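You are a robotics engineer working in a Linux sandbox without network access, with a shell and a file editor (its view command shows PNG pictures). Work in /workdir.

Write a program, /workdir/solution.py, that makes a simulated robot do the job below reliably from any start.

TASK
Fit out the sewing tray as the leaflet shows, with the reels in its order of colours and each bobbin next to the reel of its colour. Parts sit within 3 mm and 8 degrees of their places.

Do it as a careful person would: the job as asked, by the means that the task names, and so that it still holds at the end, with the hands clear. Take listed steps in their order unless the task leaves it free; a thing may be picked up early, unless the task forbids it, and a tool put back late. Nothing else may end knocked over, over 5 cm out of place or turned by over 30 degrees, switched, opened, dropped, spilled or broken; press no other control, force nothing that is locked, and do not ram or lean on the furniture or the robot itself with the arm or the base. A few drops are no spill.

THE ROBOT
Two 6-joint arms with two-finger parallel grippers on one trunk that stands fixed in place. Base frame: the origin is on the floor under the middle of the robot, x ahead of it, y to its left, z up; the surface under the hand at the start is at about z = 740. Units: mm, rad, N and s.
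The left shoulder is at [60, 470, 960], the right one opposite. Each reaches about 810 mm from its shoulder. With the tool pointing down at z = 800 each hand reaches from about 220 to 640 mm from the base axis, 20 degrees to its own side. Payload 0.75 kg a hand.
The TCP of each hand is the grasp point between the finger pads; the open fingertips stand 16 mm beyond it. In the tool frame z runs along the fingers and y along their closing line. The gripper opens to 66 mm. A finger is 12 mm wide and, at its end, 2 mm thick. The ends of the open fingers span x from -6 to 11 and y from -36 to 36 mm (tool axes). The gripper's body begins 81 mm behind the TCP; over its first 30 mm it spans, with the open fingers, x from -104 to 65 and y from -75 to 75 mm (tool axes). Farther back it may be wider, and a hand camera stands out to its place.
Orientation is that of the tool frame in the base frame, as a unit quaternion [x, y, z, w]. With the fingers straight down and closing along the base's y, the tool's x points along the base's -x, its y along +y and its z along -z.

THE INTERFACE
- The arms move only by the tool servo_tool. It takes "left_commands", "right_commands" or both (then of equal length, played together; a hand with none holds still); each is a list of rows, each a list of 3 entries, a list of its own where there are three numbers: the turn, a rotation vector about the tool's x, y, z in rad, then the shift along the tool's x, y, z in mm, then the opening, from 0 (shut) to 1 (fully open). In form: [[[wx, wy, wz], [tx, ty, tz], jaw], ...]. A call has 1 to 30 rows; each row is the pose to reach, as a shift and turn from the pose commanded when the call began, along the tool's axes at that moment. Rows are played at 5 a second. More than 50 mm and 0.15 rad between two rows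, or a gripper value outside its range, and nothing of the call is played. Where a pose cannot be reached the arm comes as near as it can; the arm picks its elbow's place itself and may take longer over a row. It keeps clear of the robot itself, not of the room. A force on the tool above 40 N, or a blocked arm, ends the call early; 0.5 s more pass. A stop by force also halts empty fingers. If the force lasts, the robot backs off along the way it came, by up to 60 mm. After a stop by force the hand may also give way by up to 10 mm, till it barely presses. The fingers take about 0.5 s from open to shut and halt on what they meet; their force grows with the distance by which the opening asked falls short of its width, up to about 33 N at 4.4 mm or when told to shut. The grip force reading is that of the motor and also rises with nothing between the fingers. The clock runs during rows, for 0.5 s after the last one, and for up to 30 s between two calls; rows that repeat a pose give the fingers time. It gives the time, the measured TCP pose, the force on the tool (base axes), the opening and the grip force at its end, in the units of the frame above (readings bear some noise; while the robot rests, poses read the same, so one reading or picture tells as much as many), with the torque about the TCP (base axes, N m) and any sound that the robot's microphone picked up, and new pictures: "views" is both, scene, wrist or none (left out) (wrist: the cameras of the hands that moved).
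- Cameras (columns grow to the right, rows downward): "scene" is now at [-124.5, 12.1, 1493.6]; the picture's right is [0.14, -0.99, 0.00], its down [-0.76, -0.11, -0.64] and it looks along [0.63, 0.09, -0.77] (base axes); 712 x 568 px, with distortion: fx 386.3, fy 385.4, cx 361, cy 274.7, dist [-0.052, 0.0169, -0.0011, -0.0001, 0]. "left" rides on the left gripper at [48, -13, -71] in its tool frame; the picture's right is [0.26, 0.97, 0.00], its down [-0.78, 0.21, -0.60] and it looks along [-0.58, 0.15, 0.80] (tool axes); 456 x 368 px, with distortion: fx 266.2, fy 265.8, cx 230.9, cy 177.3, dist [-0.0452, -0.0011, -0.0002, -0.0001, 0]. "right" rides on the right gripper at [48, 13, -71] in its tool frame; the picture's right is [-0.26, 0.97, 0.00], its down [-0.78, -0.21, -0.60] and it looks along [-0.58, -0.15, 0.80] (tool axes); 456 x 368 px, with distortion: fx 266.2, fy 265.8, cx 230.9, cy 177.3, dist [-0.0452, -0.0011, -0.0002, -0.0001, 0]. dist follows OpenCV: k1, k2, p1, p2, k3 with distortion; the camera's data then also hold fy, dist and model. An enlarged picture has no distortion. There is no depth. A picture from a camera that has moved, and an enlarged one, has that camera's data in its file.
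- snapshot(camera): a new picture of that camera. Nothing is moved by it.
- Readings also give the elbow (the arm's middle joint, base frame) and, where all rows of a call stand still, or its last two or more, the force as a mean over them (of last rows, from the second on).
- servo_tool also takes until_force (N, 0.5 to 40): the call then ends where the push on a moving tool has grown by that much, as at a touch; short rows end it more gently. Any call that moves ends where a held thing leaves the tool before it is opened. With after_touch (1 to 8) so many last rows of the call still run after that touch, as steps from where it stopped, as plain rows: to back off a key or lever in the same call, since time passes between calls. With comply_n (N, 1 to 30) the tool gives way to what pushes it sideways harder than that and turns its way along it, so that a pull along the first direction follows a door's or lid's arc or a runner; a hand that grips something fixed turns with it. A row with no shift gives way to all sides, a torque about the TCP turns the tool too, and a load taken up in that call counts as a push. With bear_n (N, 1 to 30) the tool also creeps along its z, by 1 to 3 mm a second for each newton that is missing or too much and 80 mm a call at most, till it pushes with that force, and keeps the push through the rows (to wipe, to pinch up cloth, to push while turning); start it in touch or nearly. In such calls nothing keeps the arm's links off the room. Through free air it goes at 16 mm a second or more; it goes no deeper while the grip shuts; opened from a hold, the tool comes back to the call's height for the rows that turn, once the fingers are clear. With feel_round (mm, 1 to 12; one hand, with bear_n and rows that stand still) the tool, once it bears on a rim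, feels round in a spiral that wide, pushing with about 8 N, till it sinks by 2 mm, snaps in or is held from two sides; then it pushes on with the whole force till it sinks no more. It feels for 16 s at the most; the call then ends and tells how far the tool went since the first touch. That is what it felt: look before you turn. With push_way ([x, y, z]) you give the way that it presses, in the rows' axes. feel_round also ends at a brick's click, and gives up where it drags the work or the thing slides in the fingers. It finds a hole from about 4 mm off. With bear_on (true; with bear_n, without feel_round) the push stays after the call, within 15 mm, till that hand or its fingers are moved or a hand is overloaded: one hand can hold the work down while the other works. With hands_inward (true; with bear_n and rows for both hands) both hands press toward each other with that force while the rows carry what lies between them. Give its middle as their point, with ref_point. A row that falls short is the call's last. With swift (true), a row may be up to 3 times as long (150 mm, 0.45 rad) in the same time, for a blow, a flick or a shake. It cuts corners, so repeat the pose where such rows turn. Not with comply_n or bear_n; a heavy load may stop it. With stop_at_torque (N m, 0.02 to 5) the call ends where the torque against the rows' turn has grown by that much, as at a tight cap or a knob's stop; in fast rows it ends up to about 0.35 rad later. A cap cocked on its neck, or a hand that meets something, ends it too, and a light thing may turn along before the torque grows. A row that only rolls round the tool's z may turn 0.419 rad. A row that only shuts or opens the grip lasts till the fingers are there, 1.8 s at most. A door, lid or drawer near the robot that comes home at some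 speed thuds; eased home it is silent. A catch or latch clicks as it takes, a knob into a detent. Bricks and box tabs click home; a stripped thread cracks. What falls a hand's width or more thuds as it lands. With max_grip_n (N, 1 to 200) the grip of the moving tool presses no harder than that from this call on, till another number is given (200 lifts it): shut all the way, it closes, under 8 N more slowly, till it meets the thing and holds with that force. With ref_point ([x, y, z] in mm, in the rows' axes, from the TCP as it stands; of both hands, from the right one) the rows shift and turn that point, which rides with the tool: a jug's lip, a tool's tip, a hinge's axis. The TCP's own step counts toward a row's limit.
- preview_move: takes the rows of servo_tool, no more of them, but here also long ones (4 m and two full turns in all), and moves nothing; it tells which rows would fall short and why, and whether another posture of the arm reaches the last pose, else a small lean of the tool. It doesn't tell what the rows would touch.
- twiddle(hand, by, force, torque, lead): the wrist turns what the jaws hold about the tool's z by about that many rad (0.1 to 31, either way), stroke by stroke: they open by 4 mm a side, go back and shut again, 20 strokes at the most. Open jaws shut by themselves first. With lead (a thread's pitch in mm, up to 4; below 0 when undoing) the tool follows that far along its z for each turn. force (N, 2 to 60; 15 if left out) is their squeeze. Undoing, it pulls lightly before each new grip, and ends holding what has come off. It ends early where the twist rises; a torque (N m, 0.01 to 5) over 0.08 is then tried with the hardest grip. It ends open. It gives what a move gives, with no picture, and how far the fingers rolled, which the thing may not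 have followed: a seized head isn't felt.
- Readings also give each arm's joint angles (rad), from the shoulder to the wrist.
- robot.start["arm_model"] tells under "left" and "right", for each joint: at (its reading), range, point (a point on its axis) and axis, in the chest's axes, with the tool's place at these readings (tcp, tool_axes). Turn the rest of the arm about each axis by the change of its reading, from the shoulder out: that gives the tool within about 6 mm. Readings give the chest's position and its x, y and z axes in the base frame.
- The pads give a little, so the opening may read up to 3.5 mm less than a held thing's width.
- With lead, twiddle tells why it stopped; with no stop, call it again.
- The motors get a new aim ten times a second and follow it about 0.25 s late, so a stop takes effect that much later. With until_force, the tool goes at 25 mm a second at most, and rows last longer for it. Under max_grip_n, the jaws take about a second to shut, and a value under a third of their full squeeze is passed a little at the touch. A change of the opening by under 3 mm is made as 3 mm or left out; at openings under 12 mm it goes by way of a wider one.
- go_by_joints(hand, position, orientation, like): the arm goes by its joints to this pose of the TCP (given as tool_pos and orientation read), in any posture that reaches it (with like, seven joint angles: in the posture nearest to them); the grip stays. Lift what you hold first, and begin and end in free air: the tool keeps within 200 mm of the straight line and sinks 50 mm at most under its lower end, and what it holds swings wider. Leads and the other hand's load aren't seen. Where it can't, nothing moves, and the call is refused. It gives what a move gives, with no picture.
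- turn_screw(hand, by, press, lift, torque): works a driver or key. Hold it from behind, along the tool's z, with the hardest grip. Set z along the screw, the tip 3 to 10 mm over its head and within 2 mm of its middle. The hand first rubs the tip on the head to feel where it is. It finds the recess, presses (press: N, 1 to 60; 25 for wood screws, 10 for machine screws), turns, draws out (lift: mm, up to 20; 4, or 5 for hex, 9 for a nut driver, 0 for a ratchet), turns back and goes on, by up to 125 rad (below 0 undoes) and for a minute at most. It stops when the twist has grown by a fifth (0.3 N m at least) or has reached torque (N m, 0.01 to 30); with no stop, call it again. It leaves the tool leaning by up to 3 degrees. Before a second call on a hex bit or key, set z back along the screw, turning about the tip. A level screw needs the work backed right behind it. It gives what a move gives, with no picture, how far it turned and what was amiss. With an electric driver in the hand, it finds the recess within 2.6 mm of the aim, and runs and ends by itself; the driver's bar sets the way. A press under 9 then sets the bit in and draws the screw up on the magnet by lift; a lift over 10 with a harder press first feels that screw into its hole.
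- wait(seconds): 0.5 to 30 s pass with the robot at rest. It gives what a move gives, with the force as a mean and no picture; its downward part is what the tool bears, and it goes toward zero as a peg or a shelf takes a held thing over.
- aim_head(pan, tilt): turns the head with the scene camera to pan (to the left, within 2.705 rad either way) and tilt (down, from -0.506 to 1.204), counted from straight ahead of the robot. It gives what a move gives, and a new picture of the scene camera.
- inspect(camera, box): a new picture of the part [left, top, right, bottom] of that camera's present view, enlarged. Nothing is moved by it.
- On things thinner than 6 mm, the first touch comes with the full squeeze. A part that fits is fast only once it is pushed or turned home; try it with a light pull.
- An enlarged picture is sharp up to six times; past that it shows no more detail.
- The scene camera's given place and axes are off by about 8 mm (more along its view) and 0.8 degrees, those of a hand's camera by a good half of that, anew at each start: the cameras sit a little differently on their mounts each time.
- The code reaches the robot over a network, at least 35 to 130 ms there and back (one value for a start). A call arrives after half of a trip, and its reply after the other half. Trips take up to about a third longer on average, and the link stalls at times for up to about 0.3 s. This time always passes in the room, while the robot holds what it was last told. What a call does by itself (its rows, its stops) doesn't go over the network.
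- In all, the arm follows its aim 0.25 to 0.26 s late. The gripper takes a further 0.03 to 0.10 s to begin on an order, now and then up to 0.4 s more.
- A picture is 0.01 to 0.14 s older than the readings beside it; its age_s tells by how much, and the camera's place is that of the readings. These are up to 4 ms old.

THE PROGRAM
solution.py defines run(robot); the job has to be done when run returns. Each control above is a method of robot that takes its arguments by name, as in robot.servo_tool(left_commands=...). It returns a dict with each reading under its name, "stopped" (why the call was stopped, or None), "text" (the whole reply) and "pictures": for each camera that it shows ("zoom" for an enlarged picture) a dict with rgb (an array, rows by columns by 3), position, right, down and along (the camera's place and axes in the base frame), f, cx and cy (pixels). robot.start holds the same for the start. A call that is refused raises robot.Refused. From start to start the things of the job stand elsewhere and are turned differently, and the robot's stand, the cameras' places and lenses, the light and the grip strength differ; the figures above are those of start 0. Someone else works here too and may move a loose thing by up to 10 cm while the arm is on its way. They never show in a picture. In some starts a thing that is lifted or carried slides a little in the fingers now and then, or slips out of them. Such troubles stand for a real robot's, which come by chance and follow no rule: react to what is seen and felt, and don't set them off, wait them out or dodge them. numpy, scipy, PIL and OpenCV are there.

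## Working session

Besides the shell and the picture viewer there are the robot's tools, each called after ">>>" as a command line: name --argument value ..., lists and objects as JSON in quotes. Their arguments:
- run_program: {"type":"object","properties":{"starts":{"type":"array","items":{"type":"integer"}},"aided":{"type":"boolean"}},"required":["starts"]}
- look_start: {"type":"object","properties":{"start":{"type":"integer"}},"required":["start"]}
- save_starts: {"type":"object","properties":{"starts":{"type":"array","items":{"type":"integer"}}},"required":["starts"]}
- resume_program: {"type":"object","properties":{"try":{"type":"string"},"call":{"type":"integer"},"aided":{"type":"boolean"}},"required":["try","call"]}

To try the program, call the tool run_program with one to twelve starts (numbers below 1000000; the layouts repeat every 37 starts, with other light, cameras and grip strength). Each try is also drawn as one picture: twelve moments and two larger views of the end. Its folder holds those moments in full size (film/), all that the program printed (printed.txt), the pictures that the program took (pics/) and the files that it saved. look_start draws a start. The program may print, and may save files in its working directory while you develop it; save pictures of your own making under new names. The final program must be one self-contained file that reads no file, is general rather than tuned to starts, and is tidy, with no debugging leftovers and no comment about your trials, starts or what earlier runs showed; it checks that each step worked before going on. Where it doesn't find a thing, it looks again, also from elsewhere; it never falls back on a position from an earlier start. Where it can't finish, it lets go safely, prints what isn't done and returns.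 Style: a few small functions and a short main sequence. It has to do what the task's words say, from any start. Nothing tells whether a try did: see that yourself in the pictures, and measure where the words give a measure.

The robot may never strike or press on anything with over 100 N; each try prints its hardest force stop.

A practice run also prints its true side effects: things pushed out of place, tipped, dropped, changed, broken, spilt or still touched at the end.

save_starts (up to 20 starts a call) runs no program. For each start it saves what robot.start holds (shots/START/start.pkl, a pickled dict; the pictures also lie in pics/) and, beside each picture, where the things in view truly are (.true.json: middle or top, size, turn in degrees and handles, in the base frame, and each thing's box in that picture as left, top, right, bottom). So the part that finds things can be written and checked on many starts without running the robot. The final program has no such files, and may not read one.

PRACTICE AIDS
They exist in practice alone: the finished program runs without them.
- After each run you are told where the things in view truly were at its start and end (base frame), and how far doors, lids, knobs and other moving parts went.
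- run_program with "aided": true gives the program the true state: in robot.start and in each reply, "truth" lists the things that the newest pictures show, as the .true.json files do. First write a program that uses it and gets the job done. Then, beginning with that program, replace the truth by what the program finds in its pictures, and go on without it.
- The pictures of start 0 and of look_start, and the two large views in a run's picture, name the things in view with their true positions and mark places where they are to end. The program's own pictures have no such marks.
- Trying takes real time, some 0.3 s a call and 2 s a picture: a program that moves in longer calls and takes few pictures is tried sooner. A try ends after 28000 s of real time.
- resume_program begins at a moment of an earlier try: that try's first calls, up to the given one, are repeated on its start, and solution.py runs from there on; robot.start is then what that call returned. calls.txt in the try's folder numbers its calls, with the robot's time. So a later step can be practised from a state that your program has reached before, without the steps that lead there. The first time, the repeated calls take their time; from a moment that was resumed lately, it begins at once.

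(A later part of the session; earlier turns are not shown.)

```bash
cd /workdir && cat src/30_vision.py src/40_kinematics.py; cat exp/trace.py
```

```text
# ---------------------------------------------------------------- fitting models to pictures

class View:
    """A picture without distortion, and the pose of the camera that took it."""

    def __init__(self, picture, at=None):
        self.pose = camera_pose(picture) if at is None else at
        self.show(picture)

    def show(self, picture):
        self.f, self.middle = float(picture['f']), np.array([picture['cx'], picture['cy']]) - 0.5
        self.rgb = np.asarray(picture['rgb'], np.float32)
        self.size = np.array(self.rgb.shape[1::-1])
        if picture.get('dist') is not None:
            self.rgb = self.undistorted(picture)
        self.gain, self.kept = np.ones(3), {}

    def undistorted(self, picture):
        (cx, cy), f = self.middle, self.f
        lens = np.array([[f, 0, cx], [0, picture.get('fy', f), cy], [0, 0, 1]])
        ideal = np.array([[f, 0, cx], [0, f, cy], [0, 0, 1]])
        maps = cv2.initUndistortRectifyMap(lens, np.array(picture['dist'], float), None, ideal,
                                           tuple(map(int, self.size)), cv2.CV_32FC1)
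        return cv2.remap(self.rgb, *maps, cv2.INTER_CUBIC, borderMode=cv2.BORDER_REPLICATE)

    def project(self, points):
        p = apply(inverse(self.pose), points)
        return self.middle + self.f * p[..., :2] / np.maximum(p[..., 2:], 1)

    def rays(self, pixels):
        flat = (np.asarray(pixels, float) - self.middle) / self.f
        return unit(np.concatenate([flat, np.ones_like(flat[..., :1])], -1)) @ self.pose[:3, :3].T

    def on_level(self, pixels, z):
        rays = self.rays(pixels)
        return self.pose[:3, 3] + rays * (z - self.pose[2, 3]) / rays[..., 2:]

    def shows(self, pixels, margin=3):
        return np.all((pixels > margin) & (pixels < self.size - 1 - margin), axis=-1)

    def softened(self, blur):
        """The blurred picture and its tones."""
        key = blur, *self.gain
        if key not in self.kept:
            soft = cv2.GaussianBlur(self.rgb, (0, 0), blur)
            self.kept[key] = soft, tones(soft / self.gain.astype(np.float32))

    def expects(self, colours):
        """The tones that these colours have in the picture."""
        return tones(np.minimum(colours, 255 / self.gain))


def tones(rgb):
    """Colour relative to the table's, with little weight on brightness."""
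    level = np.log((np.maximum(rgb, 0) + 14) / (COLOURS['table'] + 14).astype(np.float32))
    return (level - 0.2 * (level[..., :1] + level[..., 1:2] + level[..., 2:])).astype(np.float32)


def camera_pose(picture):
    axes = np.array([picture['right'], picture['down'], picture['along']], float).T
    return pose(picture['position'], Rotation.from_matrix(axes).as_rotvec())


def sample(image, pixels):
    """The image's values at an n x m array of pixels."""
    return cv2.remap(image, pixels.astype(np.float32), None, cv2.INTER_LINEAR, borderMode=cv2.BORDER_CONSTANT)


def cast(view, pixels, bodies):
    """What the model shows at these pixels: depth, colour, and which body (-1 for the table)."""
    eye, rays = view.pose[:3, 3], view.rays(pixels)
    depth = np.where(rays[:, 2] < -0.01, (TABLE - 0.3 - eye[2]) / np.minimum(rays[:, 2], -0.01), 1e5)
    colour, rise = np.tile(COLOURS['table'], (len(rays), 1)), np.ones(len(rays))
    which = np.full(len(rays), -1)
    for i, body in enumerate(bodies):
        local_eye, local = apply(inverse(body.pose), eye), rays @ body.pose[:3, :3]
        near = rays_near(body.low, body.high, local_eye, local)
        for solid in body.solids if len(near) else ():
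            some = near[rays_near(solid.low, solid.high, local_eye, local[near])]
            if len(some):
                t, normals, _ = solid.hit(local_eye, local[some])
                first = t < depth[some]
                some = some[first]
                depth[some], which[some], colour[some] = t[first], i, COLOURS[solid.colour]
                rise[some] = normals[first] @ body.pose[2, :3]
    return depth, colour * (0.6 + 0.4 * rise.clip(-0.3, 1))[:, None], which


@dataclass
class Edges:
    """Points on the visible edges of some bodies, each in the frame of its body."""
    owner: np.ndarray
    points: np.ndarray
    tangents: np.ndarray
    change: np.ndarray = None
    tone: np.ndarray = None
    weight: np.ndarray = None

    def only(self, keep):
        return Edges(*(None if a is None else a[keep] for a in vars(self).values()))

    def placed(self, view, bodies):
        """The points in the base frame, their pixels, and the edges' normals in the picture."""
        poses = np.array([body.pose for body in bodies])[self.owner]
        world = np.einsum('nij,nj->ni', poses[:, :3, :3], self.points) + poses[:, :3, 3]
        pixels = view.project(world)
        along = unit(view.project(world + 0.1 * np.einsum('nij,nj->ni', poses[:, :3, :3], self.tangents)) - pixels)
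        return world, pixels, along[:, ::-1] * (1, -1)


def visible_edges(view, bodies, scene, spacing=7.0):
    """The edges of the bodies that the scene leaves in sight, with the change of colour across them."""
    eye, parts = view.pose[:3, 3], []
    for i, body in enumerate(bodies):
        step = spacing * max(norm(body.centre() - eye), 60) / view.f
        local_eye = apply(inverse(body.pose), eye)
        parts += [(np.full(len(p), i), p, t) for s in body.solids for p, t in s.edges(local_eye, step)]
    edges = Edges(*map(np.concatenate, zip(*parts)))
    world, pixels, _ = edges.placed(view, bodies)
    edges = edges.only(view.shows(pixels) & ((world - eye) @ view.pose[:3, 2] > 20))
    world, pixels, _ = edges.placed(view, bodies)
    edges = edges.only(cast(view, pixels, scene)[0] > norm(world - eye, axis=1) - 0.8)
    world, pixels, normals = edges.placed(view, bodies)
    sides = pixels + np.array([-2.4, -0.4, 0.4, 2.4])[:, None, None] * normals
    depth, colour, which = cast(view, sides.reshape(-1, 2), scene)
    depth, tone, which = depth.reshape(4, -1), view.expects(colour).reshape(4, -1, 3), which.reshape(4, -1)
    edges.change, edges.tone = tone[2] - tone[1], (tone[2] + tone[1]) / 2
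    strength = norm(edges.change, axis=1)
    clutter = norm(tone[0] - tone[1], axis=1) + norm(tone[3] - tone[2], axis=1)
    edges.weight = (strength / (0.12 + strength + 2 * clutter)) ** 2
    own = np.array([scene.index(body) for body in bodies])[edges.owner]
    foreign = ((which != own) & (depth < norm(world - eye, axis=1) - 6)).any(0)
    return edges.only((strength > 0.1) & ~foreign & (which[1:3] == own).any(0))


def dot(a, b):
    return np.einsum('...i,...i->...', a, b)


def likeness(view, edges, pixels, normals, blur):
    """How well the colours on both sides of n x m pixels agree with those of each edge, from 0 to 1."""
    before, after = (sample(view.softened(blur)[1], pixels + k * (0.8 + blur) * normals[:, None]) for k in (-1, 1))
    change, expected, tone = after - before, edges.change[:, None], edges.tone[:, None]
    along, off = np.maximum(dot(change, expected), 0), (before + after) / 2 - tone
    size, slack = dot(expected, expected), 0.15 + 0.3 * dot(tone, tone)
    return along ** 2 / (size * dot(change, change) + 1e-9) * np.tanh(4 * along / size) / (1 + (dot(off, off) / slack) ** 2)


def best_shift(view, edges, bodies, radius):
    """The shift of the whole model in the picture that fits best, and its score."""
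    step = max(1.0, radius / 14)
    line = np.arange(-radius, radius + 0.1, step)
    shifts = np.stack(np.meshgrid(line, line), -1).reshape(-1, 2)
    edges = edges.only(slice(None, None, max(1, len(edges.owner) // 200)))
    _, pixels, normals = edges.placed(view, bodies)
    found = likeness(view, edges, pixels[:, None] + shifts, normals, round(0.8 * step))
    scores = edges.weight @ found / edges.weight.sum()
    scores *= 1 - 0.1 * (norm(shifts, axis=1) / radius) ** 2
    return shifts[scores.argmax()], scores.max()


def search(view, bodies, scene, radius, nudges=(np.zeros(6),), mover=None, slide=False):
    """Tries nudges of the camera (or of a mover) with every shift in the picture, and takes the best."""
    edges, mover = visible_edges(view, bodies, scene), mover or view
    if len(edges.owner) < 8:
        return 0.0
    first, found = mover.pose, []
    for nudge in nudges:
        mover.pose = stepped(first, nudge)
        found.append((*best_shift(view, edges, bodies, radius), mover.pose))
    shift, score, mover.pose = max(found, key=lambda f: f[1])
    depth = np.median((edges.placed(view, bodies)[0] - view.pose[:3, 3]) @ view.pose[:3, 2])
    if mover is not view:
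        mover.pose = pose(view.pose[:3, :2] @ shift * depth / view.f) @ mover.pose
    elif slide:
        view.pose = view.pose @ pose(np.r_[-shift * depth / view.f, 0])
    else:
        view.pose = view.pose @ pose(turn=np.r_[shift[1], -shift[0], 0] / view.f)
    return score


def best_pose(view, body, scene, poses, blur=1.5):
    """The one of many nearby poses at which the body's edges fit the picture best."""
    edges = visible_edges(view, [body], scene)
    if len(edges.owner) < 8:
        return body.pose
    edges = edges.only(slice(None, None, max(1, len(edges.owner) // 80)))
    pixels = view.project(np.einsum('kij,nj->nki', poses[:, :3, :3], edges.points) + poses[:, :3, 3])
    return poses[(edges.weight @ likeness(view, edges, pixels, edges.placed(view, [body])[2], blur)).argmax()]


def edge_offsets(view, edges, pixels, normals, radius):
    """How far along its normal each edge lies in the picture, and how clearly."""
    line = np.arange(-np.ceil(radius) - 1.5, np.ceil(radius) + 2)
    across = pixels[:, None] + line[:, None] * normals[:, None]
    slope = norm(np.diff(sample(view.softened(0.7)[0], across), axis=1), axis=2)
    before, here, after = slope[:, :-2], slope[:, 1:-1], slope[:, 2:]
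    places = line[1:-2] + 0.5
    clear = likeness(view, edges, pixels[:, None] + places[:, None] * normals[:, None], normals, 0.7)
    clear *= (here >= before) & (here > after)
    at = np.arange(len(slope)), (clear * here ** 0.3 * np.exp(-0.6 * (places / radius) ** 2)).argmax(1)
    between = 0.5 * (before[at] - after[at]) / np.minimum(before[at] - 2 * here[at] + after[at], -1e-9)
    return places[at[1]] + between.clip(-1, 1), (3 * clear[at] - 0.3).clip(0, 1)


def edge_jacobian(view, edges, bodies, world, normals):
    """How each edge moves along its normal with the twists of the camera and of the bodies."""
    p = apply(inverse(view.pose), world)
    slope = np.c_[normals, -(normals * p[:, :2]).sum(1) / p[:, 2]] * (view.f / p[:, 2:])
    rows = np.zeros((len(p), len(bodies) + 1, 6))
    rows[:, 0] = -np.c_[slope, np.cross(p, slope)]
    axes = np.array([body.pose[:3, :3] for body in bodies])[edges.owner]
    local = np.einsum('ni,nij->nj', slope @ view.pose[:3, :3].T, axes)
    rows[np.arange(len(p)), edges.owner + 1] = np.c_[local, np.cross(edges.points, local)]
    return rows.reshape(len(p), -1)


def stiffness(shift, turn):
    """The inverse covariance of a twist from its spreads; a spread of 0 holds it fast."""
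    spreads = np.r_[np.broadcast_to(shift, 3), np.broadcast_to(turn, 3)]
    return np.diag(1 / np.maximum(spreads, [1e-3] * 3 + [1e-5] * 3) ** 2)


FAST = stiffness(0, 0)


@dataclass
class Fit:
    """For each body the share of its edges that were found and their number; what is known of the camera."""
    support: np.ndarray
    count: np.ndarray
    camera: np.ndarray
    knowledge: list


def fit(view, bodies, scene, priors, radii=(8, 4, 2.5), means=None, spacing=7.0):
    """Moves the camera and the bodies till their edges lie on the picture's; priors lists the camera first."""
    movers = [view] + bodies
    means = means or [mover.pose.copy() for mover in movers]
    prior = np.zeros((6 * len(movers),) * 2)
    for i, block in enumerate(priors):
        prior[6 * i:6 * i + 6, 6 * i:6 * i + 6] = block
    for radius in radii:
        edges = visible_edges(view, bodies, scene, spacing)
        if len(edges.owner) < 4:
            return Fit(np.zeros(len(bodies)), np.zeros(len(bodies)), priors[0], priors[1:])
        for scale in (0.5 * radius, 0.3 * radius, 0.22 * radius):
            world, pixels, normals = edges.placed(view, bodies)
            offsets, clear = edge_offsets(view, edges, pixels, normals, radius)
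            rows = edge_jacobian(view, edges, bodies, world, normals)
            drift = np.concatenate([twist(inverse(m) @ mover.pose) for m, mover in zip(means, movers)])
            step = np.zeros(len(drift))
            for widening in (2, 1.4, 1, 1):
                weights = edges.weight * clear / (1 + ((offsets - rows @ step) / (scale * widening)) ** 2) ** 2
                weighted = rows.T * weights / (0.5 + scale) ** 2
                knowledge = weighted @ rows + prior
                step = np.linalg.solve(knowledge, weighted @ offsets - prior @ drift)
            for mover, at in zip(movers, [stepped(m.pose, s) for m, s in zip(movers, step.reshape(-1, 6))]):
                mover.pose = at
    agree = edges.weight * clear * (np.abs(offsets - rows @ step) < 1.2)
    count = np.bincount(edges.owner, edges.weight, len(bodies))
    spread = np.linalg.inv(knowledge)
    blocks = [np.linalg.inv(spread[i:i + 6, i:i + 6]) for i in range(0, len(spread), 6)]
    return Fit(np.bincount(edges.owner, agree, len(bodies)) / (count + 1e-9), count, blocks[0], blocks[1:])


def presence(view, body, scene):
    """From -1 to 1, how much better the picture's colours fit the scene with this body than without it."""
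    pixels = view.project(body.corners())
    pixels = np.stack(np.meshgrid(*np.linspace(pixels.min(0), pixels.max(0), 60).T), -1).reshape(-1, 2)
    _, there, which = cast(view, pixels, scene)
    own = (which == scene.index(body)) & view.shows(pixels)
    if own.sum() < 12:
        return 0.0
    seen = sample(view.softened(0.7)[1], pixels[None, own])[0]
    there, gone = view.expects(there[own]), view.expects(cast(view, pixels[own], [b for b in scene if b is not body])[1])
    return (norm(seen - gone, axis=1) - norm(seen - there, axis=1)).sum() / (norm(there - gone, axis=1).sum() + 10)


def match_gain(view, scene):
    """Takes the picture's brightness and colour cast from the model's surfaces."""
    grid = np.stack(np.meshgrid(*(np.linspace(0.05, 0.95, 24) * n for n in view.size)), -1)
    depth, colour, _ = cast(view, grid.reshape(-1, 2), scene)
    lit = (colour.max(1) > 60) & (depth < np.percentile(depth, 75))
    view.gain = np.median(sample(view.rgb, grid).reshape(-1, 3)[lit] / colour[lit], axis=0).clip(0.2, 3)


# ---------------------------------------------------------------- kinematics

SIDE = dict(left=1, right=-1)
UPPER_ARM, FOREARM, WRIST = np.array([59.5, 300.0]), 300.0, 199.8
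JOINT_LOW = np.array([-2.0, -1.2, 0.33, -1.9, 0.25, -3.0])
JOINT_HIGH = np.array([2.0, 1.21, 2.9, 1.9, 2.15, 3.0])


def shoulder(side):
    return np.array([60.0, 470.0 * SIDE[side], 960.0])


def joint_frames(side, q):
    """The frame after each of the six joints, then the tool's. Both arms count their joints like the right one."""
    offsets = [shoulder(side), (0, 0, 0), (UPPER_ARM[0], 0, UPPER_ARM[1]), (0, 0, FOREARM), (0, 0, 0), (0, 0, 0)]
    frames = [np.eye(4)]
    for offset, axis, angle in zip(offsets, (2, 1, 1, 2, 1, 2), q):
        frames.append(frames[-1] @ pose(offset, np.eye(3)[axis] * angle))
    return frames[1:] + [frames[-1] @ pose((0, 0, WRIST))]


def forward(side, q):
    return joint_frames(side, q)[-1]


def jacobian(side, q):
    """The tool's twist, in its own frame, for a turn of each joint."""
    *frames, tool = joint_frames(side, q)
    axes = np.array([frame[:3, axis] for frame, axis in zip(frames, (2, 1, 1, 2, 1, 2))])
    shifts = np.cross(axes, tool[:3, 3] - np.array([frame[:3, 3] for frame in frames]))
    return np.r_[(shifts @ tool[:3, :3]).T, (axes @ tool[:3, :3]).T]


def joints_for(side, tool):
    """Joint angles for one or many tool poses, elbow up; nan where out of reach."""
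    x, y, z = np.moveaxis(tool[..., :3, 3] - WRIST * tool[..., :3, 2] - shoulder(side), -1, 0)
    out, upper = np.hypot(x, y), norm(UPPER_ARM)
    with np.errstate(invalid='ignore'):
        bend = np.arccos((out ** 2 + z ** 2 - upper ** 2 - FOREARM ** 2) / (2 * upper * FOREARM))
    lean = np.arctan2(out, z) - np.arctan2(FOREARM * np.sin(bend), upper + FOREARM * np.cos(bend))
    waist, kink = np.arctan2(y, x), np.arctan2(*UPPER_ARM)
    c, s, cp, sp = np.cos(waist), np.sin(waist), np.cos(lean + bend), np.sin(lean + bend)
    forearm = np.stack([c * cp, s * cp, -sp, -s, c, 0 * c, c * sp, s * sp, cp], -1).reshape(np.shape(c) + (3, 3))
    w = forearm @ tool[..., :3, :3]
    return np.stack([waist, lean - kink, bend + kink, np.arctan2(w[..., 1, 2], w[..., 0, 2]),
                     np.arccos(w[..., 2, 2].clip(-1, 1)), np.arctan2(w[..., 2, 1], -w[..., 2, 0])], -1)


def joint_room(q):
    """How far the joints stay from their limits; below 0 for a posture that cannot be taken."""
    return np.nan_to_num(np.minimum(q - JOINT_LOW, JOINT_HIGH - q).min(-1), nan=-1)


def read_pose(reply, side):
    return pose(reply[side + '_tool_pos'], Rotation.from_quat(reply[side + '_orientation']).as_rotvec())


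def read_joints(reply, side):
    """The joint readings, made finer by the reading of the tool's pose."""
    q = np.delete(reply[side + '_joint angles'], 2) * np.where([1, 0, 0, 1, 0, 1], -SIDE[side], 1)
    rows, weights = jacobian(side, q), stiffness(0.06, 6e-4)
    miss = twist(inverse(forward(side, q)) @ read_pose(reply, side))
    return q + np.linalg.solve(rows.T @ weights @ rows + np.eye(6) / 3e-4 ** 2, rows.T @ weights @ miss)
import pickle, time, os, traceback
np.set_printoptions(precision=2, suppress=True, linewidth=220)
class TR:
    n=0; calls=0; t0=time.time(); out=open('trace.txt','w'); table=None; hands=[]; stop=None; truth=None; merits=[]
def tr(*a):
    print('[%d %ds]'%(TR.calls,time.time()-TR.t0),*a,file=TR.out,flush=True)
def fmt(t): return ' '.join('%.1f'%x for x in t[:3])+' | '+' '.join('%.0f'%(1000*x) for x in t[3:])
def _state(hand,table):
    pic=dict(hand.picture); pic['rgb']=cv2.imencode('.png',pic['rgb'])[1]
    return dict(side=hand.side,pic=pic,view=hand.view.pose,mount=hand.mount,q=hand.q,aim=hand.aim,width=hand.width,errors=hand.errors.copy(),spread=hand.spread.copy(),
                poses=[b.pose for b in table.bodies],names=[b.name for b in table.bodies],held=hand.held and table.bodies.index(hand.held),taken=getattr(hand,'taken',None),
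                carriers=[table.bodies.index(b.carrier) if isinstance(b.carrier,Body) else None for b in table.bodies],truth=TR.truth)
def _wrap(owner,name):
    def deco(g):
        f=getattr(owner,name) if not isinstance(owner,dict) else owner[name]
        h=lambda *a,**k:g(f,*a,**k)
        owner.__setitem__(name,h) if isinstance(owner,dict) else setattr(owner,name,h)
    return deco
@_wrap(Hand,'look')
def _(f,self,table,*a,**k):
    self.expose(table); TR.n+=1; before=self.tool(); s0=_state(self,table); r=f(self,table,*a,**k); s1=_state(self,table); del s1['pic']
    pickle.dump((s0,s1),open('look%03d.pkl'%TR.n,'wb'))
    tr('  look',TR.n,self.side[0],'corr',fmt(twist(inverse(before)@self.tool())),' '.join('%s:%.2f'%(b.name[:3]+b.name.split()[-1][0],s) for b,s in r.items())); return r
@_wrap(Hand,'look_at_held')
def _(f,self,table,*a,**k):
    r=f(self,table,*a,**k); pad=self.tool()@pose(PAD)
    tr('  held %.2f'%r,fmt(twist(inverse(pad)@self.held.pose@inverse(self.view.pose@self.taken)@pad))); return r
@_wrap(globals(),'reach')
def _(f,hand,table,target,*a,**k):
    c=TR.calls; f(hand,table,target,*a,**k); tr('  reach',TR.calls-c,'miss %.1f'%hand.miss(target),fmt(np.r_[apply(hand.tool(),PAD)-apply(target,PAD),twist(inverse(target)@hand.tool())[3:]]),'run-in',TR.runin,'w',hand.width)
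@_wrap(globals(),'descent_to')
def _(f,hand,table,tool):
    d=f(hand,table,tool); TR.runin=round(hand.tool(d[0])[2,3]-tool[2,3]); return d
@_wrap(Landing,'look')
def _(f,self):
    r=f(self); h=self.hand; tr('    LAND',self.part.name,'h %.1f'%self.height(),'err',fmt(twist(inverse(self.pose())@self.part.pose)),'F',np.round(h.reply[h.side+'_wrist_force']).astype(int),_true(self)); return r
@_wrap(globals(),'release')
def _(f,l):
    try: f(l)
    finally: tr('    RELEASED',l.part.name,fmt(twist(inverse(l.pose())@l.part.pose)),l.part.seated())
@_wrap(Finder,'merit')
def _(f,self,body,*a):
    m=f(self,body,*a); TR.merits.append('%s:%.2f'%(body.name[:3]+body.name.split()[-1][0],m)); return m
@_wrap(globals(),'presence')
def _(f,view,body,scene):
    m=f(view,body,scene); TR.merits.append('%s:p%.2f'%(body.name[:3]+body.name.split()[-1][0],m))
    if view.f<400: tr('  presence %.2f'%m,body.name)
    return m
@_wrap(Table,'update')
def _(f,self,view,*a,**k):
    TR.merits=[]; before=[b.pose for b in self.bodies]; pickle.dump(_bodies(self),open('before%03d.pkl'%TR.n,'wb')); f(self,view,*a,**k); tr('UPDATE',' '.join(TR.merits))
    for b,at in zip(self.bodies,before):
        if norm(b.pose-at)>1.5 and not b.carrier: tr('   moved',b.name,fmt(twist(at)),'->',fmt(twist(b.pose)),'LOST' if b.lost else '')
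def _bodies(table):
    return dict(poses=[b.pose for b in table.bodies],names=[b.name for b in table.bodies],carriers=[table.bodies.index(b.carrier) if isinstance(b.carrier,Body) else None for b in table.bodies],lost=[b.lost for b in table.bodies],camera=table.head_error)
@_wrap(globals(),'plan')
def _(f,hands,table,part,*a,**k):
    if TR.stop and TR.stop(part): raise SystemExit
    t0=time.time(); L=f(hands,table,part,*a,**k); tr('PLAN',part.name,L[0].side,'tilt %.0f'%np.degrees(np.arctan2(-L[1][2,0],-L[1][2,2])),'cost %.1f'%(time.time()-t0),'grip',apply(L[1],PAD),'from',part.pose[:3,3],'' if L[2] is None else 'VIA %s'%L[2][:2,3]); return L
@_wrap(Trouble,'__init__')
def _(f,self,*a):
    f(self,*a); tr('TROUBLE',*a)
class Spy:
    def __init__(s,robot): s.r=robot; s.start=robot.start; s.Refused=robot.Refused; s.log=[]
    def __getattr__(s,name):
        def call(**k):
            TR.calls+=1; r=getattr(s.r,name)(**k)
            s.log.append((name,k,{a:b for a,b in r.items() if a not in('pictures',)}))
            if 'truth' in r: TR.truth=r['truth']
            if r.get('stopped'): tr('STOPPED',name,r['stopped'],'|',r['text'][:300].replace('\n',' '))
            if 'sound' in r: tr('SOUND',r['sound'])
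            return r
        return call
@_wrap(globals(),'panorama')
def _(f,*a,**k):
    v=f(*a,**k); TR.n+=1; cv2.imwrite('survey%03d.jpg'%TR.n,v.rgb[...,::-1].clip(0,255).astype(np.uint8),[cv2.IMWRITE_JPEG_QUALITY,96]); pickle.dump((v.f,v.middle,v.pose),open('survey%03d.pkl'%TR.n,'wb')); tr('survey',TR.n); return v
_run=run
def run(robot):
    spy=Spy(robot)
    try: _run(spy)
    except SystemExit: pass
    except Exception: tr(traceback.format_exc()); print(traceback.format_exc()[-300:])
    pickle.dump(spy.log,open('calls.pkl','wb')); tr('END')
def _true(l):
    if not TR.truth: return ''
    T=[t for t in TR.truth if t['name']=='sewing tray']
    if not T: return ''
    T=upright(*T[0]['centre'][:2],740,np.radians(T[0]['yaw'])); want=(inverse(l.table.tray.pose)@l.part.pose)[:3,3]
    o=[(apply(inverse(T),t['centre']),t['tilt']) for t in TR.truth if t['name'].split()[-1]==l.part.name.split()[-1]]
    if not o: return ''
    c,t=min(o,key=lambda x:norm(x[0][:2]-want[:2]))
    return 'TRUE %s tilt %d'%((c-(l.part.goal()@l.part.twins(np.eye(4))[0]@pose(l.part.middle))[:3,3]*0-apply(inverse(l.table.tray.pose)@l.part.goal(),l.part.middle)).round(1),t)
@_wrap(Landing,'true_up')
def _(f,self):
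    g=self.hand.grip(); f(self); tr('    TRUEUP change',fmt(twist(g@inverse(self.hand.grip()))),'total',fmt(twist(self.first_grip@inverse(self.hand.grip()))),_true(self))
@_wrap(Landing,'attempt')
def _(f,self,shift):
    tr('    ATTEMPT',self.part.name,shift); r=f(self,shift); tr('    RESULT',self.part.name,r,_true(self)); return r
```

```bash
cd /workdir && cp -r src old/src_c7 && cat exp/ins.py exp/div.py && cat t23.py t24.py ed.py tr.sh st.py
```

```text
PUSHES = np.array([upright(x, y, 0, turn) for x in np.linspace(-9, 9, 13) for y in np.linspace(-9, 9, 13) for turn in np.linspace(-0.06, 0.06, 11)])
def look_for_tray(self, table):
    view, tray, scene = self.view, table.tray, self.expose(table); b=tray.pose
    tray.pose = best_pose(view, tray, scene, tray.pose @ PUSHES, 2.5)
    fit(view, [tray], scene, [FAST, on_table(tray, 3, 0.015)], (7, 4))
    return twist(inverse(b)@tray.pose)
OUT=open('ins.txt','w')
def state(l,tag,near,tray=True):
    h=l.hand; half=l.part.high[0]; b=l.pose()
    if tray: look_for_tray(h,l.table)
    h.look(l.table); h.look_at_held(l.table)
    ends=np.array([(near*half,0,0),(-near*half,0,0)])
    e=apply(inverse(l.pose())@l.part.pose,ends)-ends; m=apply(inverse(b)@l.pose(),ends)-ends
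    print('  %s X %.1f Y %.1f %.1f h %.1f | tray X %.1f Y %.1f %.1f | %s'%(tag,near*e[0,0],e[0,1]*l.sg,e[1,1]*l.sg,(h.tool()[2,3]-l.tool()[2,3]),near*m[0,0],m[0,1]*l.sg,m[1,1]*l.sg,_true(l)),file=OUT,flush=True)
    return e
def trial(l,sg,kind):
    hand,half=l.hand,l.part.high[0]; l.sg=sg
    near=1 if apply(l.first_grip,PAD)[0]>=0 else -1
    l.true_up(); hand.look(l.table); hand.look_at_held(l.table); grip=hand.grip()
    def at(w,seat):
        x,y,h,roll=w
        return seat@pose((near*x,sg*y,l.entry+h),(-sg*roll,0,0))@grip
    W={'S':[(0,0,7,0),(0,0,-6,0)],
       'R':[(0,-2.5,7,.17),(0,-2.5,-3,.17),(0,3,-4,.17),(0,3,-8,0)],
       'X':[(-1,-2,7,.17),(-1,-2,-3,.17),(2,-1,-3.5,.17),(3,3.5,-4,.17),(3,3.5,-8,0)]}[kind]
    W=np.array(W,float)
    try: hand.postures([at(w,l.pose()) for w in W])
    except Trouble: print('  unreachable',file=OUT); return
    reach(hand,l.table,at(W[0],l.pose()),0.9,4); state(l,'W0',near,False)
    if hand.miss(at(W[0],l.pose()))>1.3: reach(hand,l.table,at(W[0],l.pose()),0.9,4); state(l,'W0',near,False)
    seat=l.pose()
    for i in range(1,len(W)):
        hand.follow(hand.postures([at(w,seat) for w in np.linspace(W[i-1],W[i],3 if i==1 else 6)[1:]]))
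        state(l,'W%d'%i,near)
    hand.slacken(); line=hand.tool()
    over=(l.pose()@grip)[2,3]-line[2,3]
    hand.follow(hand.plumb(line,0,over-2)[1:]); state(l,'DOWN',near)
    hand.slacken()
def place(l):
    hand,table,part=l.hand,l.table,l.part
    travel(hand, table, hand.postures(l.tool(lift_for(part, l.pose()))))
    seen=l.look()
    if max(seen.get(body, 0) for body in table.group(table.tray)) < 0.35: raise Trouble('the tray is not where it should be')
    l.first_grip=hand.grip()
    print(part.name,hand.side,'grip',apply(hand.grip(),PAD),'q',hand.q,file=OUT)
    for n in range(N):
        print('trial',n,'SRX'[n%3],TR.calls,file=OUT)
        trial(l,1-2*(n%2),'SRX'[n%3])
        t=_true(l).replace('[',' ').replace(']',' ').split()
        if n>=N-6 and t and abs(float(t[3]))<1.5: break
        hand.follow(hand.plumb(hand.tool(),0,(l.pose()@l.first_grip)[2,3]+l.entry+16-hand.tool()[2,3]))
    else: raise SystemExit
    release(l)
    if not part.long or part.high[0]<100: raise SystemExit
N=21
def unload(*a): raise SystemExit
TR.stop=lambda part:'divider' not in part.name
from core import *
import dev
from multiprocessing import Pool
_place=Finder.place; _find=Finder.find; o=[]
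def find(self,g,*a,**k):
    r=_find(self,g,*a,**k); o.append(f'{r[0]:.2f}'[1:]); return r
Finder.find=find
def one(s):
    v=View(dev.survey(s)); t0=time.time(); o.clear()
    W=Table(v); T=truth(s); e=[np.round(b.centre()[:2]-t['centre'][:2]) for b,t in ((W.tray,T[0]),(W.parts[0],T[1]),(W.parts[8],T[4]))]
    print(s,' '.join(o),int(time.time()-t0),*e,''.join(p.name[0] for p in W.parts[3:8]),flush=True)
    return W
if __name__=='__main__':
    with Pool(2) as p: R=p.map(one,range(12))
    pickle.dump(dict(enumerate(R)),open('v/tables.pkl','wb')); print([p.name for p in sorted(R[0].parts[3:],key=lambda p:-p.reach)])
from core import *
import sys,core
class R: pass
def mk(s):
    r=R(); r.start=pickle.load(open(f'shots/{s}/start.pkl','rb')); return [Hand(r,h) for h in SIDE]
def table(s):
    W=pickle.load(open('v/tables.pkl','rb'))
    if s in W: return W[s]
    T=W[0]; tr=truth(s); tp=lambda t,z=0: upright(*t['centre'][:2],740+z,np.radians(t['yaw']))
    T.tray.pose=tp(tr[0]); T.rack.pose=tp(tr[3]); T.parts[8].pose=tp(tr[4]); T.leaflet.pose=upright(max(tr[0]['centre'][0]+150,700),0)@pose(turn=(0,.51,0))
    for p,t in zip(T.parts[3:8],[t for t in tr if 'reel' in t['name']]): p.pose=tp(t)
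    for p,t in zip(T.parts[9:14],[t for t in tr if 'wound' in t['name']]): p.pose=tp(t)
    for i,p in enumerate(T.parts[14:]): p.pose=upright(300+90*(i%3),-450-90*(i//3))
    return T
for s in map(int,sys.argv[1:]):
    H=mk(s); T=table(s); o=[]; t0=time.time(); n=0
    while (p:=next_part(H,T)):
        if any(q.due() for q in T.parts[:T.parts.index(p)]): o.append('^')
        for k in range(4):
            try: hand,grip,spot=plan(H,T,p)
            except Trouble as e: o.append(p.name+' FAIL'); break
            tilt=np.degrees(np.arcsin(-grip[2,0])); n+=1
            if tilt>52 or spot is not None and (p.long or k) or abs(apply(grip,PAD)[0])>60: o.append(f'{p.name[:3]}{p.name.split()[-1][0]}:{hand.side[0]}{tilt:+.0f}/{apply(grip,PAD)[0]:.0f}'+('' if spot is None else '@'))
            if spot is None: break
            p.ride(None); p.pose=spot
        p.ride(None); p.pose=p.goal(); p.ride(p.base)
    print(s,n,'%ds'%(time.time()-t0),' '.join(o),flush=True)
def sub(f,a,b):
    f='/workdir/'+f; s=open(f).read(); assert s.count(a)==1,(f,s.count(a),a); open(f,'w').write(s.replace(a,b))
def cutoff(f,a,b=None,new=''):
    f='/workdir/'+f; s=open(f).read(); i=s.index(a); j=s.index(b,i) if b else len(s); open(f,'w').write(s[:i]+new+s[j:])
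#!/bin/bash
# tr.sh RUN from to : trace lines between call numbers (compact)
awk -v a=$2 -v b=$3 '{n=substr($1,2)+0; if (substr($1,1,1)=="[" && n>=a && n<=b) {$2=""; print}}' /workdir/runs/$1/trace.txt | sed 's/ F \[.*\]//; s/0\.\([0-9][0-9]\)/.\1/g' | cut -c1-${4:-130}
"""st.py 'glob' [name]: per carry: grip, landing heights"""
import sys,glob,re
pat=sys.argv[2] if len(sys.argv)>2 else ''
for f in sorted(glob.glob(f'/workdir/runs/{sys.argv[1]}/trace.txt')):
    cur=None; out=[]
    for l in open(f):
        m=re.search(r'\[(\d+) .*PLAN (.*) (left|right) tilt (\S+) cost (\S+) grip \[\s*(\S+)',l)
        if m: cur=[f"{m[1]} {m[2]} {m[3][0]} t{m[4]} o{float(m[6]):.0f}{' VIA' if 'VIA' in l else ''}:"]; out.append(cur); continue
        if cur is None: continue
        m=re.search(r'LAND .* h (\S+)',l)
        if m: cur.append('%.0f'%float(m[1]))
        m=re.search(r'RELEASED [a-z ]+ (\S+) (\S+) .*(True|False)',l)
        if m: cur.append(f'R({m[1]},{m[2]}){"" if m[3]=="True" else "!"}')
        m=re.search(r'TROUBLE (.*)',l)
        if m: cur.append('<'+m[1][:28]+'>')
    print(f.split('/')[-2])
    for c in out:
        if re.search(pat,c[0]): print('  ',(c[0]+' '+' '.join(c[2:] if len(c)>2 else c[1:]))[:150])
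```

```bash
cd /workdir && ls old runs | head -80 | tr '\n' ' '; grep -n "def engage" -A22 old/src_c5/80_handling.py old/src_c6/80_handling.py | cut -d- -f3- | cut -c1-150; grep -n "def attempt" -A22 old/src_c5/80_handling.py | cut -c1-150; python3 st.py '019_start12*' | head -40
```

```text
old: src_c3 src_c4 src_c5 src_c6 src_c7  runs: 002_start1 004_start0 005_start0 005_start1 005_start10 005_start11 005_start2 005_start3 005_start4 005_start5 005_start6 005_start7 005_start8 005_start9 006_start0 007_start0 008_start0 008_start17 008_start21 008_start3 009_start0 010_start0 011_start0 012_start4 013_start1 013_start2 013_start3 013_start4 014_start1 014_start3 015_start3 016_start0 016_start11 016_start2 016_start4 016_start5 016_start6 016_start7 016_start8 017_start0 017_start11 017_start2 017_start4 017_start5 017_start6 017_start7 017_start8 018_start0 019_start0 019_start11 019_start12 019_start14 019_start21 019_start3 019_start33 019_start6 020_start0 020_start11 020_start21 020_start3 021_start0 021_start21 022_start0 022_start21 old/src_c5/80_handling.py:98:    def engage(self):
        """Brings a close-fitting part into the mouth of its seat, sliding it round on the rim where it catches."""
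        hand, depth = self.hand, self.entry - 6
        reach(hand, self.table, self.tool(self.entry + 3), 0.8)
        shift, height = np.zeros(3), self.entry - 1.5
        for radius in (0, 0.8, 1.5):
            tool = pose(shift) @ self.tool()
            circle = [pose((radius * np.cos(a), radius * np.sin(a), depth)) @ tool for a in np.arange(8) * np.pi / 4]
            hand.follow([*hand.plumb(tool, height, depth), *hand.postures(circle + [raised(tool, depth)])[:9 * bool(radius)]])
            self.look()
            if self.height() < self.entry - 3.5:
                hand.slacken()
                return True
            if np.ptp(self.heights()) > 4:
                break
            shift, height = shift + (self.pose() - self.part.pose)[:3, 3] * (1, 1, 0), depth
        return False

    def hover(self):
        """Brings a part with room around it just over its place."""
        for _ in range(3):
            reach(self.hand, self.table, self.tool(3), 1.0 if self.entry else 3)
            self.look()

old/src_c6/80_handling.py:98:    def engage(self):
        """Brings a close-fitting part into the mouth of its seat, rubbing it about on the rim where it may catch."""
        hand, depth = self.hand, self.entry - 6
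        reach(hand, self.table, self.tool(self.entry + 3), 0.8)
        shift, height = np.zeros(3), self.entry - 1
        for sweep in ((1.8, 0.8), (2.6, 1.3)) if self.part.width < 10 else ((0, 0), (0.9, 0.9), (1.7, 1.7)):
            share = np.linspace(0, 1, 23 if any(sweep) else 2)[:, None]
            rub = np.c_[sweep * np.sin(share * (4, 6) * np.pi), height + share ** 1.5 * (depth - height)]
            hand.follow(hand.postures([pose(shift) @ self.pose() @ pose(step) @ hand.grip() for step in rub]))
            self.look()
            if self.height() < self.entry - 3.5:
                hand.slacken()
                return True
            shift, height = shift + (self.pose() - self.part.pose)[:3, 3] * (1, 1, 0), depth
        return False

    def hover(self):
        """Brings a part with room around it just over its place."""
        for _ in range(3):
            reach(self.hand, self.table, self.tool(3), 1.0 if self.entry else 3)
            self.look()
            if self.hand.miss(self.tool(self.height())) < (1.3 if self.entry else 4):
                break
135:    def attempt(self):
136-        """One try at setting the part down from just above; where it fails, the part is drawn out again."""
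137-        hand = self.hand
138-        if self.entry and self.part.play < 2:
139-            down = self.engage() and self.lower(hand.tool())
140-            hand.slacken()
141-        else:
142-            self.hover()
143-            down = self.lower(hand.tool(hand.asked))
144-        if not down:
145-            hand.follow(hand.plumb(hand.tool(), 0, max(self.entry + 8 - self.heights().min(), 5)))
146-            self.look()
147-        return down
148-
149-
150-def place(landing):
151-    hand, table, part = landing.hand, landing.table, landing.part
152-    if np.isinf(landing.cost):
153-        raise Trouble('it cannot be set down as it is held')
154-    travel(hand, table, hand.postures(landing.tool(lift_for(part, landing.pose()))))
155-    seen = landing.look()
156-    if landing.entry and max(seen.get(body, 0) for body in table.group(table.tray)) < 0.35:
157-        raise Trouble('the tray is not where it should be')
019_start12
   30 long divider r t-10 o-0: 37 18 2 1 R(-0.0,0.0)
   58 short divider r t-10 o19: 36 17 2 2 R(0.0,-0.0)
   86 short divider r t-10 o-19: 38 21 21 31 20 17 44 <it does not go in> 85 14 3 1 R(1.5,0.2)!
   140 short divider r t-10 o-19: 36 19 1 R(0.0,0.0)
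   165 red reel l t45 o0: 48 30 4 0 R(0.0,-0.0)
   195 blue reel l t-35 o0 VIA: 15 2 -1 R(-0.5,0.1)!
   218 blue reel r t-25 o0: 45 31 1 R(0.0,0.0)
   246 yellow reel l t-10 o0 VIA: 14 2 0 R(-2.0,0.2)!
   273 yellow reel r t-20 o-0: 47 30 1 R(-0.0,0.0)
   301 green reel l t-20 o-0 VIA: 16 3 1 R(1.5,0.1)!
   329 green reel r t-20 o0: 48 27 0 R(0.0,0.0)
   357 purple reel l t-10 o-0 VIA: 15 2 0 R(0.9,0.7)!
   382 purple reel r t-20 o0: 48 30 1 R(0.0,0.0)
   411 rail l t0 o-0 VIA: 13 4 -1 R(-0.2,-0.6)!
   437 rail r t-10 o0: <it is not where it should be>
   453 rail r t-10 o0: <it is not where it should be>
   468 rail r t-10 o0: 24 6 -0 R(0.0,-0.0)
   494 red bobbin l t-30 o-0: 22 2 0 R(0.0,-0.0)
   524 blue bobbin l t-40 o-0: 21 9 2 0 R(-0.0,-0.0)
   550 yellow bobbin l t50 o-0: 23 5 2 1 R(-0.0,-0.0)
   579 green bobbin r t-40 o0: 26 5 -0 R(-0.0,-0.0)
   605 purple bobbin r t-25 o-0: 27 3 -0 R(0.0,0.0)
   631 pincushion r t-35 o0: 38 3 1 R(0.6,1.2)
   656 canister r t-10 o-0: 38 3 -0 R(-0.9,-0.3)
   678 ribbon r t-10 o-0: 37 1 -2 R(-1.5,0.7)
   705 block r t0 o0: 35 18 -0 R(-0.7,0.1)
   732 ribbon r t20 o-0: 38 3 -2 R(-0.1,3.7)!
   758 ribbon r t20 o0: 40 3 0 R(0.2,0.0)
   782 thimble r t0 o-0: 25 5 -0 R(0.1,-0.3)
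   809 needle case r t-20 o-0: 35 14 -1 R(-0.3,-0.1)
```

```bash
cd /workdir && python3 st.py '017_*' 'reel|bobbin|rail|block|thimble|needle' | grep -v VIA | awk '{n=0; for(i=1;i<=NF;i++) if ($i ~ /^-?[0-9]+$/) n++; if (n>5 || /</) print; else c++} END {print c" clean"}'; cat runs/022_start21/ins.txt | head -30
```

```text
   308 green reel l t-40 o-0: 48 32 28 3 0 R(-0.0,0.0)
   343 purple reel l t-35 o0: 47 32 26 1 R(0.0,-0.0) <no grip reaches it> <no grip reaches it> <no grip reaches it> <no grip reaches it>
   529 green bobbin l t55 o0: 21 3 0 <it is not where it should be> R(-0.0,0.0) <no grip reaches it> <no grip reaches it> <no grip reaches it> <no grip r
   1161 needle case r t-35 o0: 34 19 24 15 -1 R(0.1,0.2)
   111 red reel l t-30 o-0: 50 32 33 30 1 R(-0.0,-0.0)
   144 blue reel r t45 o-0: 49 34 32 30 18 37 33 28 4 -1 R(0.0,0.0)
   279 green reel r t-20 o-0: 50 26 18 47 34 39 40 52 34 34 37 44 34 39 35 51 34 34 34 43 <it does not go in> 76 50 34 38 39 42 34 40 39 48 30 1 R(0.0,-0
   1316 thimble r t-40 o0: 28 9 6 3 3 3 R(0.3,0.7)
   213 green reel l t-30 o0: <it is not where it should be>
   358 yellow bobbin l t-20 o0: 21 4 2 2 2 R(0.0,-0.0)
   415 purple bobbin l t-30 o0: 22 9 4 3 -0 R(0.0,-0.0)
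   126 red reel l t-35 o0: 48 33 33 29 1 R(0.0,-0.0) <no grip reaches it> <no grip reaches it> <no grip reaches it> <no grip reaches it>
   381 blue bobbin l t-25 o-0: 22 -0 3 2 -1 R(0.0,0.0)
   750 thimble r t-40 o-0: 28 8 4 4 5 16 6 4 4 4 18 5 4 4 4 17 4 4 4 4 16 6 4 4 4 17 <it does not go in> 41 27 5 4 4 4 17 5 4 4 4 16 4 4 4 4 16 6 4 4 4 1
   295 blue bobbin l t-10 o0: 24 9 9 5 -0 R(-0.0,-0.0)
   349 green bobbin l t-10 o0: 25 9 2 2 1 R(0.0,-0.0)
   1375 thimble r t-10 o-0: <it is not where it should be>
   243 green reel r t-20 o0: <it is not where it should be>
104 clean
long divider left grip [-75.51   0.04  17.31] q [-0.58  1.05  0.73 -0.53  0.93 -2.12]
trial 0 S 42
  W0 X 0.3 Y 0.7 0.7 h 29.5 | tray X -0.0 Y -0.0 0.0 | TRUE [-1.   0.2 25.6] tilt 3
  W1 X 0.2 Y 1.6 1.7 h 20.6 | tray X -0.2 Y 0.3 -0.5 | TRUE [-1.   0.2 16.6] tilt 3
  DOWN X -2.6 Y 1.5 1.4 h 18.5 | tray X -3.8 Y 3.7 5.0 | TRUE [ 1.2  0.7 14.6] tilt 4
trial 1 R 58
  W0 X 0.9 Y -3.3 -2.7 h 31.1 | tray X -0.0 Y 0.0 -0.0 | TRUE [-1.7  1.5 31.6] tilt 10
  W1 X 1.5 Y -4.3 -4.0 h 23.7 | tray X -0.0 Y 0.4 -0.3 | TRUE [-2.4  2.7 24.6] tilt 10
  W2 X -0.4 Y -1.1 0.1 h 17.7 | tray X 0.9 Y 2.4 0.4 | TRUE [-0.5 -1.9 18.6] tilt 10
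  W3 X -4.5 Y -2.4 -1.1 h 22.8 | tray X -0.4 Y -0.6 1.0 | TRUE [ 3.4  1.2 24.6] tilt 1
  DOWN X -6.4 Y -6.1 -5.0 h 6.0 | tray X -0.1 Y -0.1 0.5 | TRUE [ 5.3  4.9 12.6] tilt 5
trial 2 X 78
  unreachable
trial 3 S 84
  W0 X 0.5 Y 0.1 0.4 h 30.6 | tray X -0.0 Y 0.0 -0.0 | TRUE [-1.2 -0.7 31.6] tilt 0
  W1 X -0.5 Y -0.9 -0.4 h 22.0 | tray X 0.1 Y 0.2 -0.5 | TRUE [-1.   0.2 22.6] tilt 0
  DOWN X -1.7 Y -0.5 -1.0 h 1.3 | tray X -0.6 Y -1.6 -0.2 | TRUE [ 1.  -0.2  1.6] tilt 0
trial 4 R 96
  unreachable
trial 5 X 102
  W0 X -0.4 Y -1.9 -1.4 h 31.1 | tray X -0.0 Y 0.0 -0.0 | TRUE [-1.   0.2 32.6] tilt 9
  W1 X -1.4 Y -2.0 -5.3 h 22.5 | tray X 0.0 Y 0.3 -1.0 | TRUE [-0.5  2.2 23.6] tilt 10
  W2 X -0.5 Y -1.2 1.2 h 18.6 | tray X 0.2 Y 0.2 -0.1 | TRUE [-1.5 -1.7 20.6] tilt 10
  W3 X -0.4 Y -1.3 1.5 h 18.4 | tray X 2.4 Y 3.0 0.1 | TRUE [-0.5 -1.9 20.6] tilt 10
  W4 X -2.5 Y -0.8 1.5 h 18.9 | tray X -0.4 Y -0.5 1.4 | TRUE [ 1.  -0.3 21.6] tilt 1
  DOWN X -6.0 Y -2.6 -2.6 h 5.5 | tray X 0.2 Y -0.1 -0.5 | TRUE [ 3.9  3.1 12.6] tilt 5
trial 6 S 123
  W0 X 0.2 Y -0.4 -1.1 h 31.0 | tray X -0.0 Y -0.0 0.0 | TRUE [-2.2 -0.4 31.6] tilt 0
  W1 X -0.6 Y 0.8 1.2 h 22.8 | tray X 0.3 Y -0.1 0.9 | TRUE [-0.7  1.2 23.6] tilt 0
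  DOWN X -3.7 Y 1.4 3.4 h 5.7 | tray X -0.6 Y 0.8 -0.4 | TRUE [ 2.7  2.4 12.6] tilt 5
```

```bash
cd /workdir && cat sv.py dev.py core.py | head -90; ls runs/019_start21 | grep survey | head -3; python3 - <<'E'
import cv2,glob,numpy as np
ims=[cv2.resize(cv2.imread(sorted(glob.glob(f'/workdir/runs/019_start{s}/survey*.jpg'))[0]),None,fx=0.36,fy=0.36,interpolation=cv2.INTER_AREA) for s in (21,33,11,3)]
cv2.imwrite('/workdir/v/a.png',np.vstack([np.hstack(ims[:2]),np.hstack(ims[2:])]))
E
```

```text
"""restore a saved survey: (view, table before update)"""
from core import *
def table_from(s):
    T=Table.__new__(Table); T.tray,T.rack,T.leaflet=Body('tray',tray_solids()),Body('rack',rack_solids()),Body('leaflet',leaflet_solids()); T.tape=Body('tape',[box((-10,10),(-500,500),(0,0.05),'tape')])
    T.parts=sum(make_steps(T.tray,THREADS),[])
    T.bodies=[T.tray,T.rack,T.leaflet,T.tape]+T.parts; pool=list(T.bodies); B=[]
    for name,at,lost in zip(s['names'],s['poses'],s['lost']):
        b=next(b for b in pool if b.name==name); pool.remove(b); b.pose=at; b.lost=lost; B.append(b)
    for b,c in zip(B,s['carriers']):
        if c is not None: b.ride(B[c])
    T.head_error=s['camera']; return T
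def survey_view(run,n):
    f,middle,at=pickle.load(open(f'/workdir/runs/{run}/survey{n:03d}.pkl','rb'))
    rgb=cv2.imread(f'/workdir/runs/{run}/survey{n:03d}.jpg')[...,::-1]
    return View(dict(rgb=rgb,f=f,cx=middle[0]+.5,cy=middle[1]+.5),at)
def survey_of(run,n):
    return survey_view(run,n),table_from(pickle.load(open(f'/workdir/runs/{run}/before{n:03d}.pkl','rb')))
import json,glob,numpy as np,cv2
from PIL import Image
def load(path):
    d=json.load(open(path[:-4]+'.json')); d={k:(np.array(v) if isinstance(v,list) else v) for k,v in d.items()}
    d['rgb']=np.array(Image.open(path).convert('RGB')); return d
def mosaic(tiles,F=1400):
    W,H=2100,1110; cx,cy=1050,500
    out=np.zeros((H,W,3),np.uint8)
    for t in tiles:
        k=F/t['f']
        M=np.array([[k,0,cx-.5-k*(t["cx"]-.5)],[0,k,cy-.5-k*(t["cy"]-.5)]])
        w=cv2.warpAffine(t['rgb'],M,(W,H),flags=cv2.INTER_LINEAR,borderMode=cv2.BORDER_REPLICATE)
        m=cv2.warpAffine(np.ones(t['rgb'].shape[:2],np.uint8),M,(W,H),flags=cv2.INTER_NEAREST)>0
        out[m]=w[m]
    d=dict(tiles[0]); d.update(rgb=out,f=F,cx=cx,cy=cy); return d
def survey(s,run='005'):
    return mosaic([load(p) for p in sorted(glob.glob(f'runs/{run}_start{s}/pics/*_zoom.png'))[:6]])
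def truth(s): return json.load(open(f'shots/{s%37}/pics/000_scene.true.json'))['things']
import glob as _g
for _f in sorted(_g.glob('/workdir/src/[0-8]*.py')): exec(compile(open(_f).read(),_f,'exec'))
from dev import *
import pickle,time
np.set_printoptions(precision=2,suppress=True,linewidth=200)
def overlay(view,bodies,scene,k=2,crop=None,edges=None):
    im=cv2.resize((view.rgb/view.gain.mean()*1.15).clip(0,255).astype(np.uint8),None,fx=k,fy=k,interpolation=cv2.INTER_CUBIC)
    e=visible_edges(view,bodies,scene,4); w,px,n=e.placed(view,bodies)
    if len(px):
        off,cl=edge_offsets(view,e,px,n,2.5)
        for p,o,c in zip(px,off,cl):
            cv2.circle(im,tuple(((p*k+(k-1)/2)*16).round().astype(int)),14,(0,255,0) if c>0.5 and abs(o)<1 else (255,0,255),-1,cv2.LINE_AA,4)
    if crop=='auto' and len(px):
        a=(px.min(0)*k-25).clip(0).astype(int); b=(px.max(0)*k+25).astype(int); im=im[a[1]:b[1],a[0]:b[0]]
    return im
def sheet(ims,cols,path='v/a.png',size=None):
    if size:
        ims=[cv2.resize(i,None,fx=min(size[0]/i.shape[1],size[1]/i.shape[0]),fy=min(size[0]/i.shape[1],size[1]/i.shape[0]),interpolation=cv2.INTER_AREA) for i in ims]
    h=max(i.shape[0] for i in ims); w=max(i.shape[1] for i in ims); rows=-(-len(ims)//cols)
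    W=np.zeros((rows*h,cols*w,3),np.uint8)
    for n,i in enumerate(ims): W[n//cols*h:n//cols*h+i.shape[0],n%cols*w:n%cols*w+i.shape[1]]=i
    Image.fromarray(W).save('/workdir/'+path)
def shift_camera(view,shift):
    view.pose=stepped(view.pose,np.r_[0,0,0,shift[1]/view.f,-shift[0]/view.f,0])
survey001.jpg
survey001.pkl
survey021.jpg
```

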